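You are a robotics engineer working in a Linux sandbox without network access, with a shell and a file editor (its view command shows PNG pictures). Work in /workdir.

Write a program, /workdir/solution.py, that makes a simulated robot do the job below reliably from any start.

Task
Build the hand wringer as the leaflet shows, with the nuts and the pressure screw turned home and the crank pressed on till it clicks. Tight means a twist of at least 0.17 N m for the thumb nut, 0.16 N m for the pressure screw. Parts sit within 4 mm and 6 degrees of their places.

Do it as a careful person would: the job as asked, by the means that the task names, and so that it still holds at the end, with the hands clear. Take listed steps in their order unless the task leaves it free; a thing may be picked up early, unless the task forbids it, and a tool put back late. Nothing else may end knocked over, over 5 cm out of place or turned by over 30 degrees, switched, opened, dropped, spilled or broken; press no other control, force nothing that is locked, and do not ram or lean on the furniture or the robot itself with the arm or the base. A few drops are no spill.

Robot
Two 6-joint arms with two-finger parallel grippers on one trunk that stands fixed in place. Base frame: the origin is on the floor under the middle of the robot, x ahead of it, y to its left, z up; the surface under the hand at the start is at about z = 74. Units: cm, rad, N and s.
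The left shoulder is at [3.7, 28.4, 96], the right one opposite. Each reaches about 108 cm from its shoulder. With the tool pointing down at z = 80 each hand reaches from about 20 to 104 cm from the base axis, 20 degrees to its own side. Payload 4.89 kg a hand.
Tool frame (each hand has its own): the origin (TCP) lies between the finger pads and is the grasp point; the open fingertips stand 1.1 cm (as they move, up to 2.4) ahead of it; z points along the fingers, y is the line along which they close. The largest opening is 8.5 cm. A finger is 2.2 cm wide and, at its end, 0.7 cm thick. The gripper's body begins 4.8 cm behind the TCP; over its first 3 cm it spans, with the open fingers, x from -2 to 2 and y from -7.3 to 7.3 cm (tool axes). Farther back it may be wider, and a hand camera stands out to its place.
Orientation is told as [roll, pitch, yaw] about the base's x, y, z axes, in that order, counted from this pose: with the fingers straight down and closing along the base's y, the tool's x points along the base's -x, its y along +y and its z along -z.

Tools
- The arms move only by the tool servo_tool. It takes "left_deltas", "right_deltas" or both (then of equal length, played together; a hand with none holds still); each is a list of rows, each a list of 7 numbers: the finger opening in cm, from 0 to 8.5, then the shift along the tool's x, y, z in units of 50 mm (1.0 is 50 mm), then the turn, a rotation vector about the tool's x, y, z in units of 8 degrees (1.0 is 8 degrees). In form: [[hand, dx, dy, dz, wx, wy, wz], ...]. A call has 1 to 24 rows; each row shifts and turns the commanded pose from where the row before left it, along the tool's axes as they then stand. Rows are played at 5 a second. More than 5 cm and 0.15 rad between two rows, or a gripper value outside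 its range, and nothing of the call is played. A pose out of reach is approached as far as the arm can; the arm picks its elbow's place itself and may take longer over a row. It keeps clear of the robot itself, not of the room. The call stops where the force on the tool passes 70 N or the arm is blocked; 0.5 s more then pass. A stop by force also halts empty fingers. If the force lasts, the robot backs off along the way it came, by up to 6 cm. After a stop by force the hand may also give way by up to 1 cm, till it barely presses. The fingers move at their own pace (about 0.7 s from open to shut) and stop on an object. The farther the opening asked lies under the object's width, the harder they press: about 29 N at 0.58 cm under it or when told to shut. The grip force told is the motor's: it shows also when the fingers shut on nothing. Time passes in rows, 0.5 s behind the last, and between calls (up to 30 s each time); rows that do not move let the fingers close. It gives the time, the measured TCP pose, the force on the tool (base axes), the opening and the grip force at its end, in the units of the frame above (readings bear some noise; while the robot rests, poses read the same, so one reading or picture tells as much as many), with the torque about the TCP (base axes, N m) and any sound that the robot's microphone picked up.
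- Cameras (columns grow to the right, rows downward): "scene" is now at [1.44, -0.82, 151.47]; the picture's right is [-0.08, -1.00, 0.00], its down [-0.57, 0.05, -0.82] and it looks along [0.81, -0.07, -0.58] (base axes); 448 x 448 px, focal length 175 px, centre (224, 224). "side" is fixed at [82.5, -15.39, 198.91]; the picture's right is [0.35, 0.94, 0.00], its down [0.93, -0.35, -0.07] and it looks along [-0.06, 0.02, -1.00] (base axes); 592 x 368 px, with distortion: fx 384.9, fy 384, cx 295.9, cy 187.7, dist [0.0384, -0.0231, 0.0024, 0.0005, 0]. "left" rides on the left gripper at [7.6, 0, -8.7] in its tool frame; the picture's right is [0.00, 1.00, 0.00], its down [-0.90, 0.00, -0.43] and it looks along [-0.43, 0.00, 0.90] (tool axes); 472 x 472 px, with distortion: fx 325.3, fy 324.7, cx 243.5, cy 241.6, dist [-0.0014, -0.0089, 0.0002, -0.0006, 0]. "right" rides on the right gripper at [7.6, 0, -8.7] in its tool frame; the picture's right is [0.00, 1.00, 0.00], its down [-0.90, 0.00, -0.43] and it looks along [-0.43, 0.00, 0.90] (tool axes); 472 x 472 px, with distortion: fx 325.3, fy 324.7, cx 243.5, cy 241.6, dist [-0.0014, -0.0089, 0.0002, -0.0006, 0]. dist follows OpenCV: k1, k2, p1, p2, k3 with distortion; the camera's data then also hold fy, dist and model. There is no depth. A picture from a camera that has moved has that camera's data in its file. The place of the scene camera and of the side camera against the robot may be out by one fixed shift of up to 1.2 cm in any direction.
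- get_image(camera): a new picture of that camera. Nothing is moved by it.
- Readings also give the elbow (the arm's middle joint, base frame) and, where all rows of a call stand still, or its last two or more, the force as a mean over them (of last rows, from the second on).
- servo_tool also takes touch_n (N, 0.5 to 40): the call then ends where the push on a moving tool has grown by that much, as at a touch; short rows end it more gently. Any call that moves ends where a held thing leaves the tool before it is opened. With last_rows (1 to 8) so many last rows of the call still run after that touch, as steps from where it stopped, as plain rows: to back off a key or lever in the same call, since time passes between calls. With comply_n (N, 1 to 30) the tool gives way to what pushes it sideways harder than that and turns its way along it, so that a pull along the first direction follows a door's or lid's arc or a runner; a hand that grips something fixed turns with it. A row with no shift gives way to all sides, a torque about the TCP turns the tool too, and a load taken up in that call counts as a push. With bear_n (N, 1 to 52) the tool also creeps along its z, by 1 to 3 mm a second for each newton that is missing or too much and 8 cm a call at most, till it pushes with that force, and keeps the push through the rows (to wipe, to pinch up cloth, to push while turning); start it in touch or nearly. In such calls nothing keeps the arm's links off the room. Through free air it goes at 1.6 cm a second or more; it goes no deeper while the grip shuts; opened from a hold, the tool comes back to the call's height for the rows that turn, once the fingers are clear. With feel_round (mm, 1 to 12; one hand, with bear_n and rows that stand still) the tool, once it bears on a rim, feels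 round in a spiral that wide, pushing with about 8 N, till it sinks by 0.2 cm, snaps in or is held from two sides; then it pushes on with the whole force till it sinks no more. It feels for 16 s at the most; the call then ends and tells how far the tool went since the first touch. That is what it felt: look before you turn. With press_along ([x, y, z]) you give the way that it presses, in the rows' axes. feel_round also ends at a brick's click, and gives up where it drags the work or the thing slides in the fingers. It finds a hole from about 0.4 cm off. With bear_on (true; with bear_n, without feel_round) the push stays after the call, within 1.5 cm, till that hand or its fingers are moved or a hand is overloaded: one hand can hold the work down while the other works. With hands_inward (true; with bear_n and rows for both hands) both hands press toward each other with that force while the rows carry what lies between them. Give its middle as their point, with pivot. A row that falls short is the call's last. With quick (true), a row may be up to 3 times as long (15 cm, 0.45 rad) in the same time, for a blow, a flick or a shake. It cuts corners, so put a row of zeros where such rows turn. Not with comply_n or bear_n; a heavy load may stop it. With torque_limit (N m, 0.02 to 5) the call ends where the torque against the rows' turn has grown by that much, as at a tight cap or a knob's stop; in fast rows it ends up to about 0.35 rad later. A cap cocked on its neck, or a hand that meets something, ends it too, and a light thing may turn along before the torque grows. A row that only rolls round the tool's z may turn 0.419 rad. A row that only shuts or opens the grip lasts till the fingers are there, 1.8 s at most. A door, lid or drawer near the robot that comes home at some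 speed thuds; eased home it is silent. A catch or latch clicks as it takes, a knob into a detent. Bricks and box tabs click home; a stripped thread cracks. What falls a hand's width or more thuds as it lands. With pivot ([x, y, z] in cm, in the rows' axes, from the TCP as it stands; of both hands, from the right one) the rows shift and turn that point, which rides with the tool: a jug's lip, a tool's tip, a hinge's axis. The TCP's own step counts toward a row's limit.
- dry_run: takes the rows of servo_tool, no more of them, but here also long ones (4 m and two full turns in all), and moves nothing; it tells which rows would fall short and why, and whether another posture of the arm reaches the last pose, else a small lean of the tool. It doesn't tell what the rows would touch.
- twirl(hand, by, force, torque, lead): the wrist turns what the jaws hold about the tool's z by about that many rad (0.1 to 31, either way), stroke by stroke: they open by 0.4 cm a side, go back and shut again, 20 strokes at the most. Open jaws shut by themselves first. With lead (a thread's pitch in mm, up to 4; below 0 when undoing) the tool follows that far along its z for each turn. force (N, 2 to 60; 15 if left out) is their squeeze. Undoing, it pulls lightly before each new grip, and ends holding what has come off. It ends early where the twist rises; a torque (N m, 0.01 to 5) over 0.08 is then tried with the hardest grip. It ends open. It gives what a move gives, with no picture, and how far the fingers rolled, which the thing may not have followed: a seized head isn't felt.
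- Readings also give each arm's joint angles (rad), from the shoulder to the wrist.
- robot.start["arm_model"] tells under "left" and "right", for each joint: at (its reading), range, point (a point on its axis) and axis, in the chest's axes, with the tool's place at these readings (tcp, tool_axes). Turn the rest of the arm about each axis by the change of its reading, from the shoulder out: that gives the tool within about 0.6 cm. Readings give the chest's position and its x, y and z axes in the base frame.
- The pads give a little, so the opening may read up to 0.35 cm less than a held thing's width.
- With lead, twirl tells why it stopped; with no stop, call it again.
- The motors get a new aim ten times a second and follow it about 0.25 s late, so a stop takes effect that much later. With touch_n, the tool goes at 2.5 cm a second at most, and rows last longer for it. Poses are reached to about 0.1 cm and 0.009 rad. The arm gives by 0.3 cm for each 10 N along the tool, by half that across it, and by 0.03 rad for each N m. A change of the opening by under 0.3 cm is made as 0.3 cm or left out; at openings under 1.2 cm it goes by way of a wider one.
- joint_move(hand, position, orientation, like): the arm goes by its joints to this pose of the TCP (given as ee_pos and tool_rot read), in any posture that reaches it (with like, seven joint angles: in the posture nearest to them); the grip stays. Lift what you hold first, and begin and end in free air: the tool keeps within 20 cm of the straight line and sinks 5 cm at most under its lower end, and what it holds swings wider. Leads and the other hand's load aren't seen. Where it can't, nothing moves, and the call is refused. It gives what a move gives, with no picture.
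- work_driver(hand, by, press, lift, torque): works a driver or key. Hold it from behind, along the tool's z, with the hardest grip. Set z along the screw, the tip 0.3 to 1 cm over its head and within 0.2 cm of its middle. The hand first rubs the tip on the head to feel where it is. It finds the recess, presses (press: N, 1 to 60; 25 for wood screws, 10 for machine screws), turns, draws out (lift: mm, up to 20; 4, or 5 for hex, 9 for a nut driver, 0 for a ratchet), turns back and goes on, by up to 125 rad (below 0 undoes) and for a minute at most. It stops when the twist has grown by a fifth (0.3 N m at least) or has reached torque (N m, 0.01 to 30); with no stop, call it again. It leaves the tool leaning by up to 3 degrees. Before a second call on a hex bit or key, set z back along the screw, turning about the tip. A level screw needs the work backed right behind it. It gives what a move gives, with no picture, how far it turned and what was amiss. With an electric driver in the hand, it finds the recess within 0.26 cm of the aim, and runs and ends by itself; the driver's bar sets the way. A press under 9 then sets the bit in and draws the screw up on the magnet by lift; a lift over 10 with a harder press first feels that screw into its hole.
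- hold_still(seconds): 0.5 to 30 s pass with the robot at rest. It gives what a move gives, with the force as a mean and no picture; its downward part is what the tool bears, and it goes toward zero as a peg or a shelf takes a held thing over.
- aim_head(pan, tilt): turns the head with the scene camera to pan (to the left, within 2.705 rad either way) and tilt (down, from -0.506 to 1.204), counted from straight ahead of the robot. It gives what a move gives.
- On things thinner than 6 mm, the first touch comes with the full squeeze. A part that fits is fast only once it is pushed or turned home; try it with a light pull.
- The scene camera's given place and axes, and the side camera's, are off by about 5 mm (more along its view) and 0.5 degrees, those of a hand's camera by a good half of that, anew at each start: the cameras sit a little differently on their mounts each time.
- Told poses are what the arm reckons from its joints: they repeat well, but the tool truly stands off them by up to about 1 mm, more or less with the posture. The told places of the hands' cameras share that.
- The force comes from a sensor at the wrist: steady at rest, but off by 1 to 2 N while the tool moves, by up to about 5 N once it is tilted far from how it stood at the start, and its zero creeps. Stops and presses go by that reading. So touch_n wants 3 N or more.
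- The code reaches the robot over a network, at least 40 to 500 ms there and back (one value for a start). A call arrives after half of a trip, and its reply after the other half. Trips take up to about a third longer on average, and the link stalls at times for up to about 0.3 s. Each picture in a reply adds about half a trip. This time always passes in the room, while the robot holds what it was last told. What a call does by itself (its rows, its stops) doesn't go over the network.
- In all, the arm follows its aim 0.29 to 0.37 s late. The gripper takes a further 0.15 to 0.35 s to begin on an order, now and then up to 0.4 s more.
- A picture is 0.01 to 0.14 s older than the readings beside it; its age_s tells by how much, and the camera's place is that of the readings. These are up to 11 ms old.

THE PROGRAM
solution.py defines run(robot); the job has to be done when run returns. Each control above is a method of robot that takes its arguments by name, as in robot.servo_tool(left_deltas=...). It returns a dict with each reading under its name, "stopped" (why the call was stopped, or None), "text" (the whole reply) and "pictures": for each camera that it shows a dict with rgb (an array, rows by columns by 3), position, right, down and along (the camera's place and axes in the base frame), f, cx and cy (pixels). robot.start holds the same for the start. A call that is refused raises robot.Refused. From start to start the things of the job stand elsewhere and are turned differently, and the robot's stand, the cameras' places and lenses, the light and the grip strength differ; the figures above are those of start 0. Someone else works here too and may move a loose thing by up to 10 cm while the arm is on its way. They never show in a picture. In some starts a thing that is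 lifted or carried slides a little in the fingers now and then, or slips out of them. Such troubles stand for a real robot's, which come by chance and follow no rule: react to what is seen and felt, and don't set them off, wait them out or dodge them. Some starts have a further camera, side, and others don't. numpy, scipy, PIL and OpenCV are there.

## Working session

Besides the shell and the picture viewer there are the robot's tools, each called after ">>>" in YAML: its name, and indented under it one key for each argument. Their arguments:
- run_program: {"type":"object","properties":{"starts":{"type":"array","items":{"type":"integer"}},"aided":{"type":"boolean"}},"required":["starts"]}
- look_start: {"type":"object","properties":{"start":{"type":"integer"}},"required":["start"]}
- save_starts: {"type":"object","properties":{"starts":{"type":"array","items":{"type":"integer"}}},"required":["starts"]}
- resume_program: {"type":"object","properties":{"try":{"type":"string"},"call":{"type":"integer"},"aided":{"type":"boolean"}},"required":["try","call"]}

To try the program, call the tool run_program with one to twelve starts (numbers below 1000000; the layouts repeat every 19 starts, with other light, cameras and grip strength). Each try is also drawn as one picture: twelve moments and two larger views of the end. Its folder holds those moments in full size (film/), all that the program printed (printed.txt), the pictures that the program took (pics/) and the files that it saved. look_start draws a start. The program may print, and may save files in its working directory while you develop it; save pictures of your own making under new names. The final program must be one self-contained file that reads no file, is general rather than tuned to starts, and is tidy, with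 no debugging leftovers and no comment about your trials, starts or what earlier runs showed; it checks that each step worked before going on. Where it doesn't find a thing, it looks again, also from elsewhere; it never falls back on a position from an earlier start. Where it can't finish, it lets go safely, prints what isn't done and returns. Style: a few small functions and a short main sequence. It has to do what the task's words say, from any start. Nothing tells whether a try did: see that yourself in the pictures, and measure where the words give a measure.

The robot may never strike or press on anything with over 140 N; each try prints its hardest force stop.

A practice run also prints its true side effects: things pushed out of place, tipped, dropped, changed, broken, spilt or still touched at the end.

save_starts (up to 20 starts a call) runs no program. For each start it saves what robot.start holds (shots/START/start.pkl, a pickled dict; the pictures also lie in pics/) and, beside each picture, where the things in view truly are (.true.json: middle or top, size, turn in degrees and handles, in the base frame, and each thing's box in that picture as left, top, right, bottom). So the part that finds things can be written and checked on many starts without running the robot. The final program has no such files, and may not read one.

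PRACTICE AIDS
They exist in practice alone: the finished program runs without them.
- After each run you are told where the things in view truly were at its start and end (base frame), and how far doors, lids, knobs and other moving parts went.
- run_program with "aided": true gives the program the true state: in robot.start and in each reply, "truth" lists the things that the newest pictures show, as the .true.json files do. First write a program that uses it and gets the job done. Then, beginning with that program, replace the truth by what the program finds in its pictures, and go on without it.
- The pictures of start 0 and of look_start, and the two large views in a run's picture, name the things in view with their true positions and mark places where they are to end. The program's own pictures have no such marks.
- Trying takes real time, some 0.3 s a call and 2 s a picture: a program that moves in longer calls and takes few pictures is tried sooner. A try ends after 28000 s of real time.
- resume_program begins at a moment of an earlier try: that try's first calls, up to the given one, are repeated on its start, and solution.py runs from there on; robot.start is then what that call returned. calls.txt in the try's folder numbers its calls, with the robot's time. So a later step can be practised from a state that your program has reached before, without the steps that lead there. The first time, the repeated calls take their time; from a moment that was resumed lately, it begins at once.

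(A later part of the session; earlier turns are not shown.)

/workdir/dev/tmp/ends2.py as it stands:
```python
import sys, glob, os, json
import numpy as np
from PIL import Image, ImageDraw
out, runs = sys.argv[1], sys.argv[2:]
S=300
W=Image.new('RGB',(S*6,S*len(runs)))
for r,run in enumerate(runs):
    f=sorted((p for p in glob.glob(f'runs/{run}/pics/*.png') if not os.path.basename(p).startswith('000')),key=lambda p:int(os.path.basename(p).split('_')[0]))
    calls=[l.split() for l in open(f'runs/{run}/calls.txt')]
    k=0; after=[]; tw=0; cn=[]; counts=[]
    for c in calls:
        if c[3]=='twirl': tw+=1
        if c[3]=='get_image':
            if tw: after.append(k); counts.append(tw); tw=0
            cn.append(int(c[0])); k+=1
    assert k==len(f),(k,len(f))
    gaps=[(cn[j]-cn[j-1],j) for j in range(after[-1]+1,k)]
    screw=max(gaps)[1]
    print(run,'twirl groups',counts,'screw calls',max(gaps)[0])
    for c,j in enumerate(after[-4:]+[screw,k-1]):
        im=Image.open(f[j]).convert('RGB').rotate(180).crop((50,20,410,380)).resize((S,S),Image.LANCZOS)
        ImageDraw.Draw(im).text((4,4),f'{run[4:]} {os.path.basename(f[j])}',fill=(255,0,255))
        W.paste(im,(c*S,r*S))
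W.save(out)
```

```bash
cd /workdir && cmp solution.py dev/final_037.py && cmp solution.py runs/038_start74/solution.py && echo same; python3 dev/tmp/ends2.py dev/tmp/e1.png 038_start7{4,5,6,7,8}; python3 dev/tmp/ends2.py dev/tmp/e2.png 038_start79 038_start8{0,1,2,3}; echo; grep -c "slipped" runs/03[78]_start*/printed.txt; cat runs/03[78]_start*/printed.txt | sort | uniq -c; grep -n "open(\|pickle\|truth\|# dev\|imwrite\|start0" solution.py
```

```text
same
038_start74 twirl groups [3, 3, 3, 3] screw calls 57
038_start75 twirl groups [3, 3, 3, 3] screw calls 65
038_start76 twirl groups [3, 3, 3, 3] screw calls 65
038_start77 twirl groups [3, 3, 3, 3] screw calls 67
038_start78 twirl groups [3, 3, 3, 3] screw calls 66
038_start79 twirl groups [3, 3, 3, 3] screw calls 65
038_start80 twirl groups [3, 3, 3, 3] screw calls 67
038_start81 twirl groups [3, 3, 3, 3] screw calls 66
038_start82 twirl groups [3, 3, 3, 3] screw calls 66
038_start83 twirl groups [3, 3, 3, 3] screw calls 65

runs/037_start64/printed.txt:0
runs/037_start65/printed.txt:0
runs/037_start66/printed.txt:0
runs/037_start67/printed.txt:0
runs/037_start68/printed.txt:0
runs/037_start69/printed.txt:0
runs/037_start70/printed.txt:1
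runs/037_start71/printed.txt:3
runs/037_start72/printed.txt:1
runs/037_start73/printed.txt:4
runs/038_start74/printed.txt:0
runs/038_start75/printed.txt:0
runs/038_start76/printed.txt:0
runs/038_start77/printed.txt:0
runs/038_start78/printed.txt:0
runs/038_start79/printed.txt:2
runs/038_start80/printed.txt:2
runs/038_start81/printed.txt:0
runs/038_start82/printed.txt:0
runs/038_start83/printed.txt:3
     20 The wringer is built.
      3 Trouble: the bronze bearing isn't where it was.
      3 Trouble: the bronze bearing slipped out of the fingers.
      1 Trouble: the crank slipped out of the fingers.
      2 Trouble: the drip pan isn't where it was.
      1 Trouble: the feed board isn't where it was.
      3 Trouble: the feed board slipped out of the fingers.
      1 Trouble: the middle bearing slipped out of the fingers.
      6 Trouble: the thumb nut slipped out of the fingers.
      4 Trouble: the top bearing isn't where it was.
      2 Trouble: the top bearing slipped out of the fingers.
```

View /workdir/dev/tmp/e1.png

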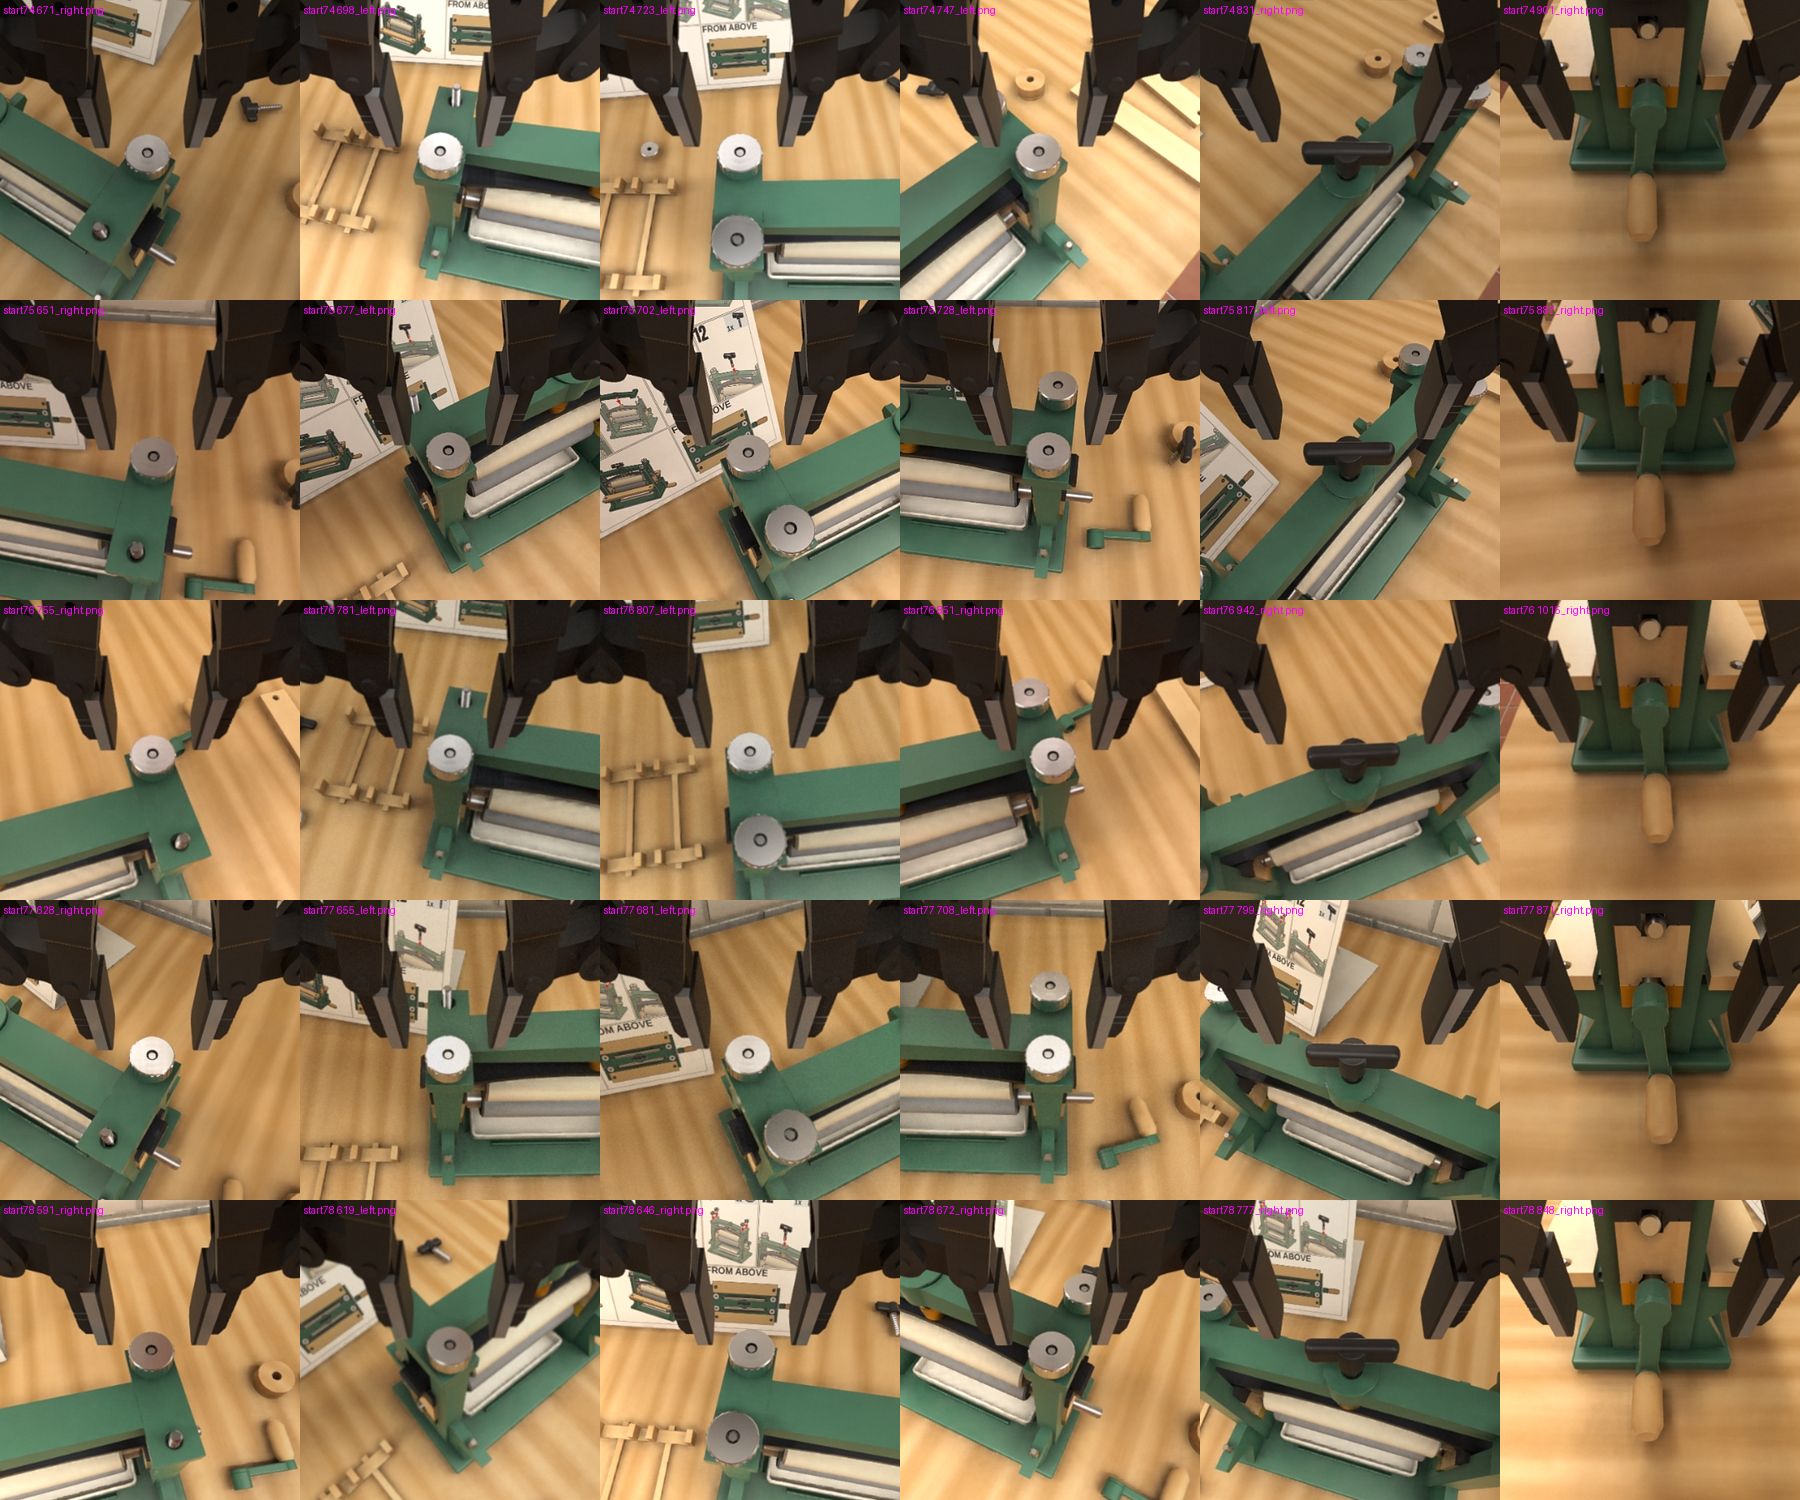

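View /workdir/dev/tmp/e2.png

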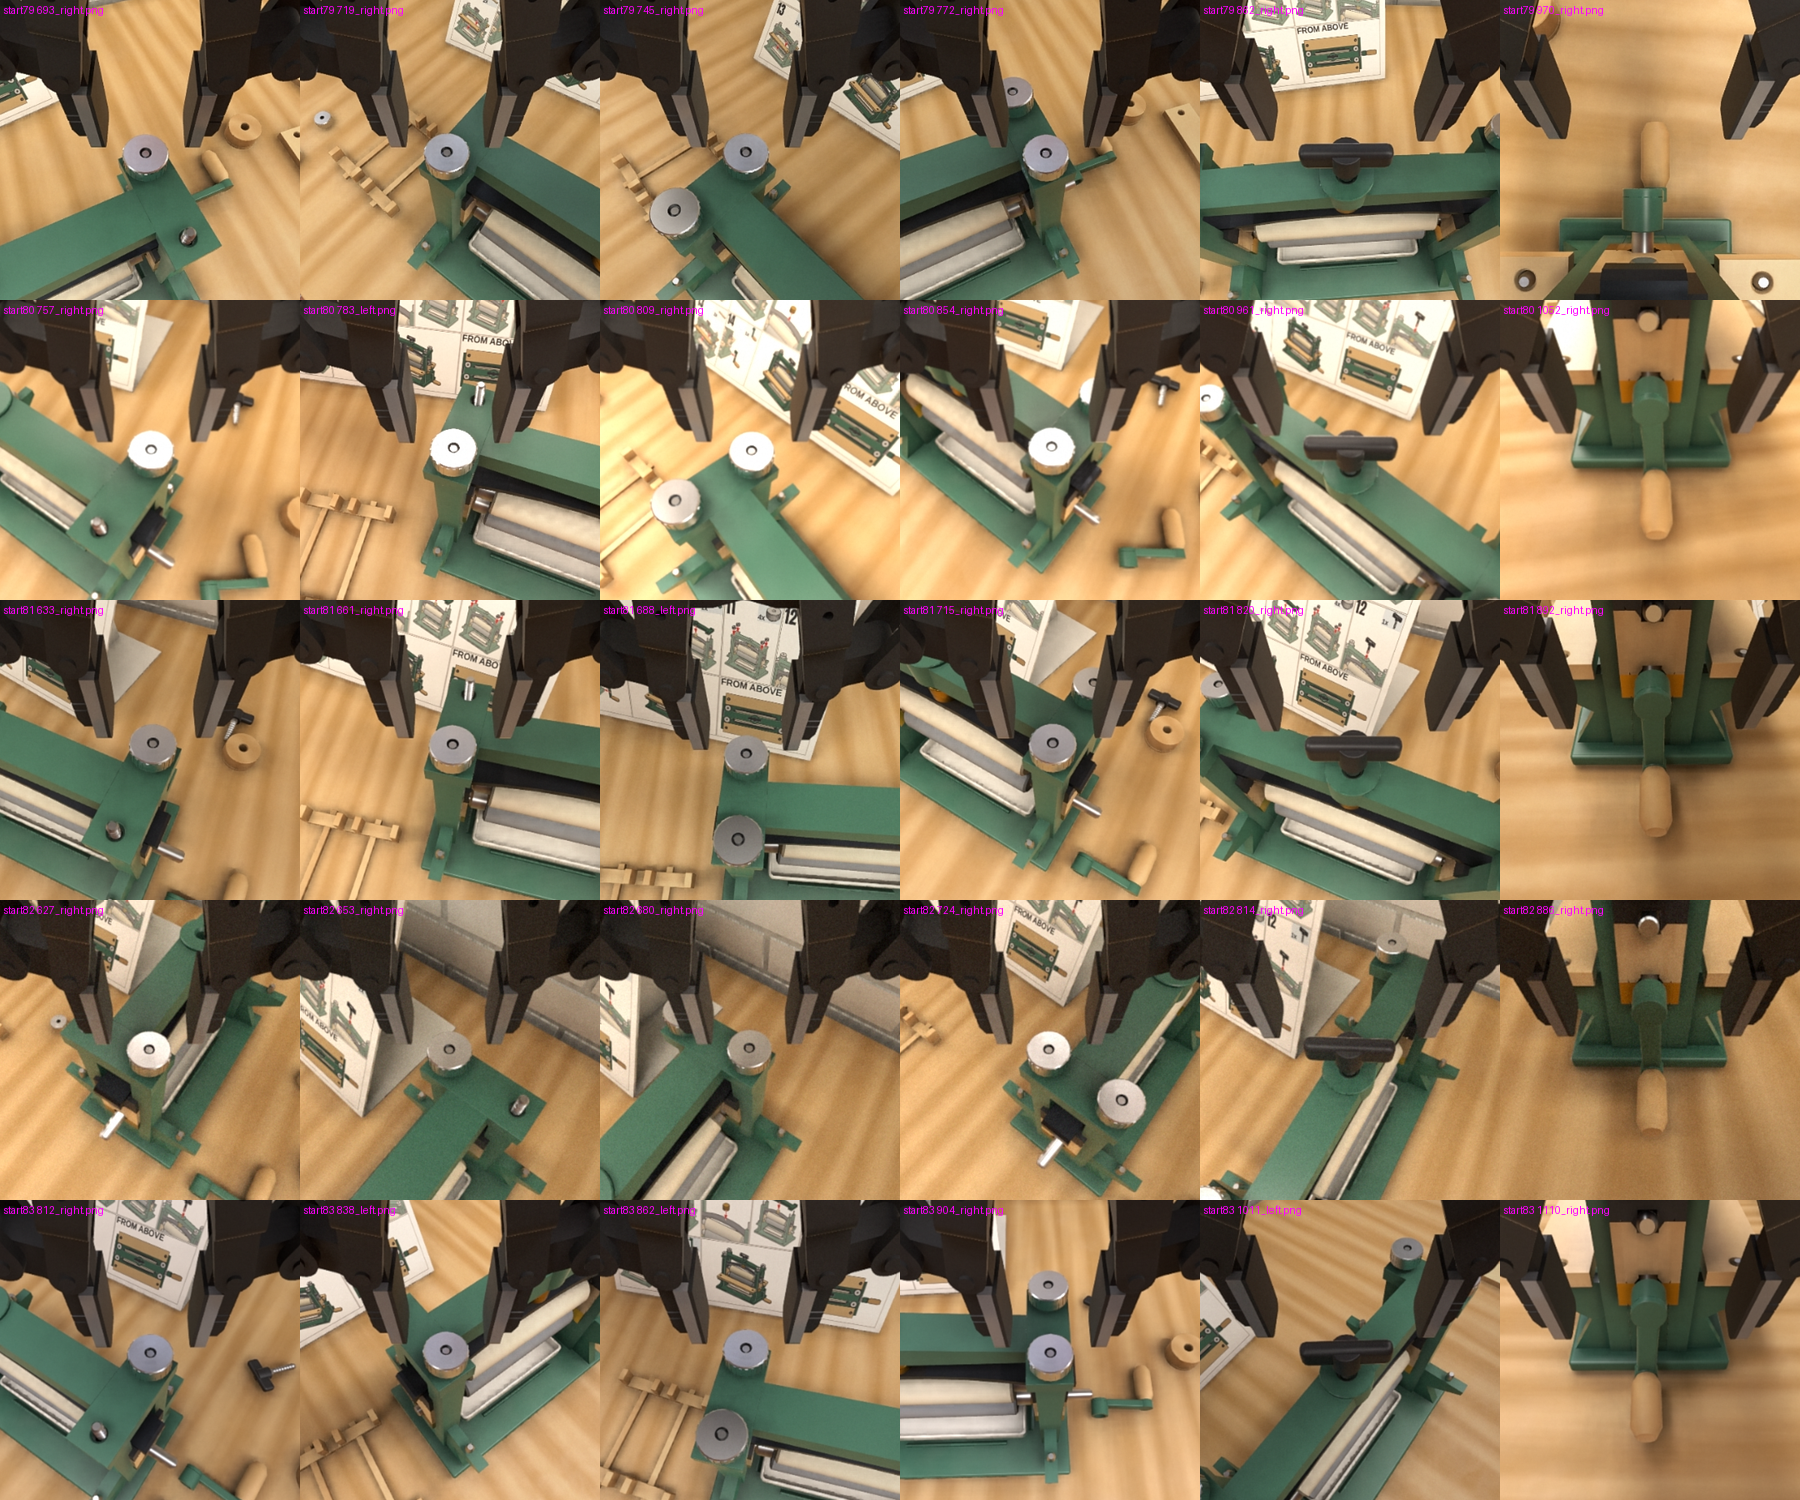

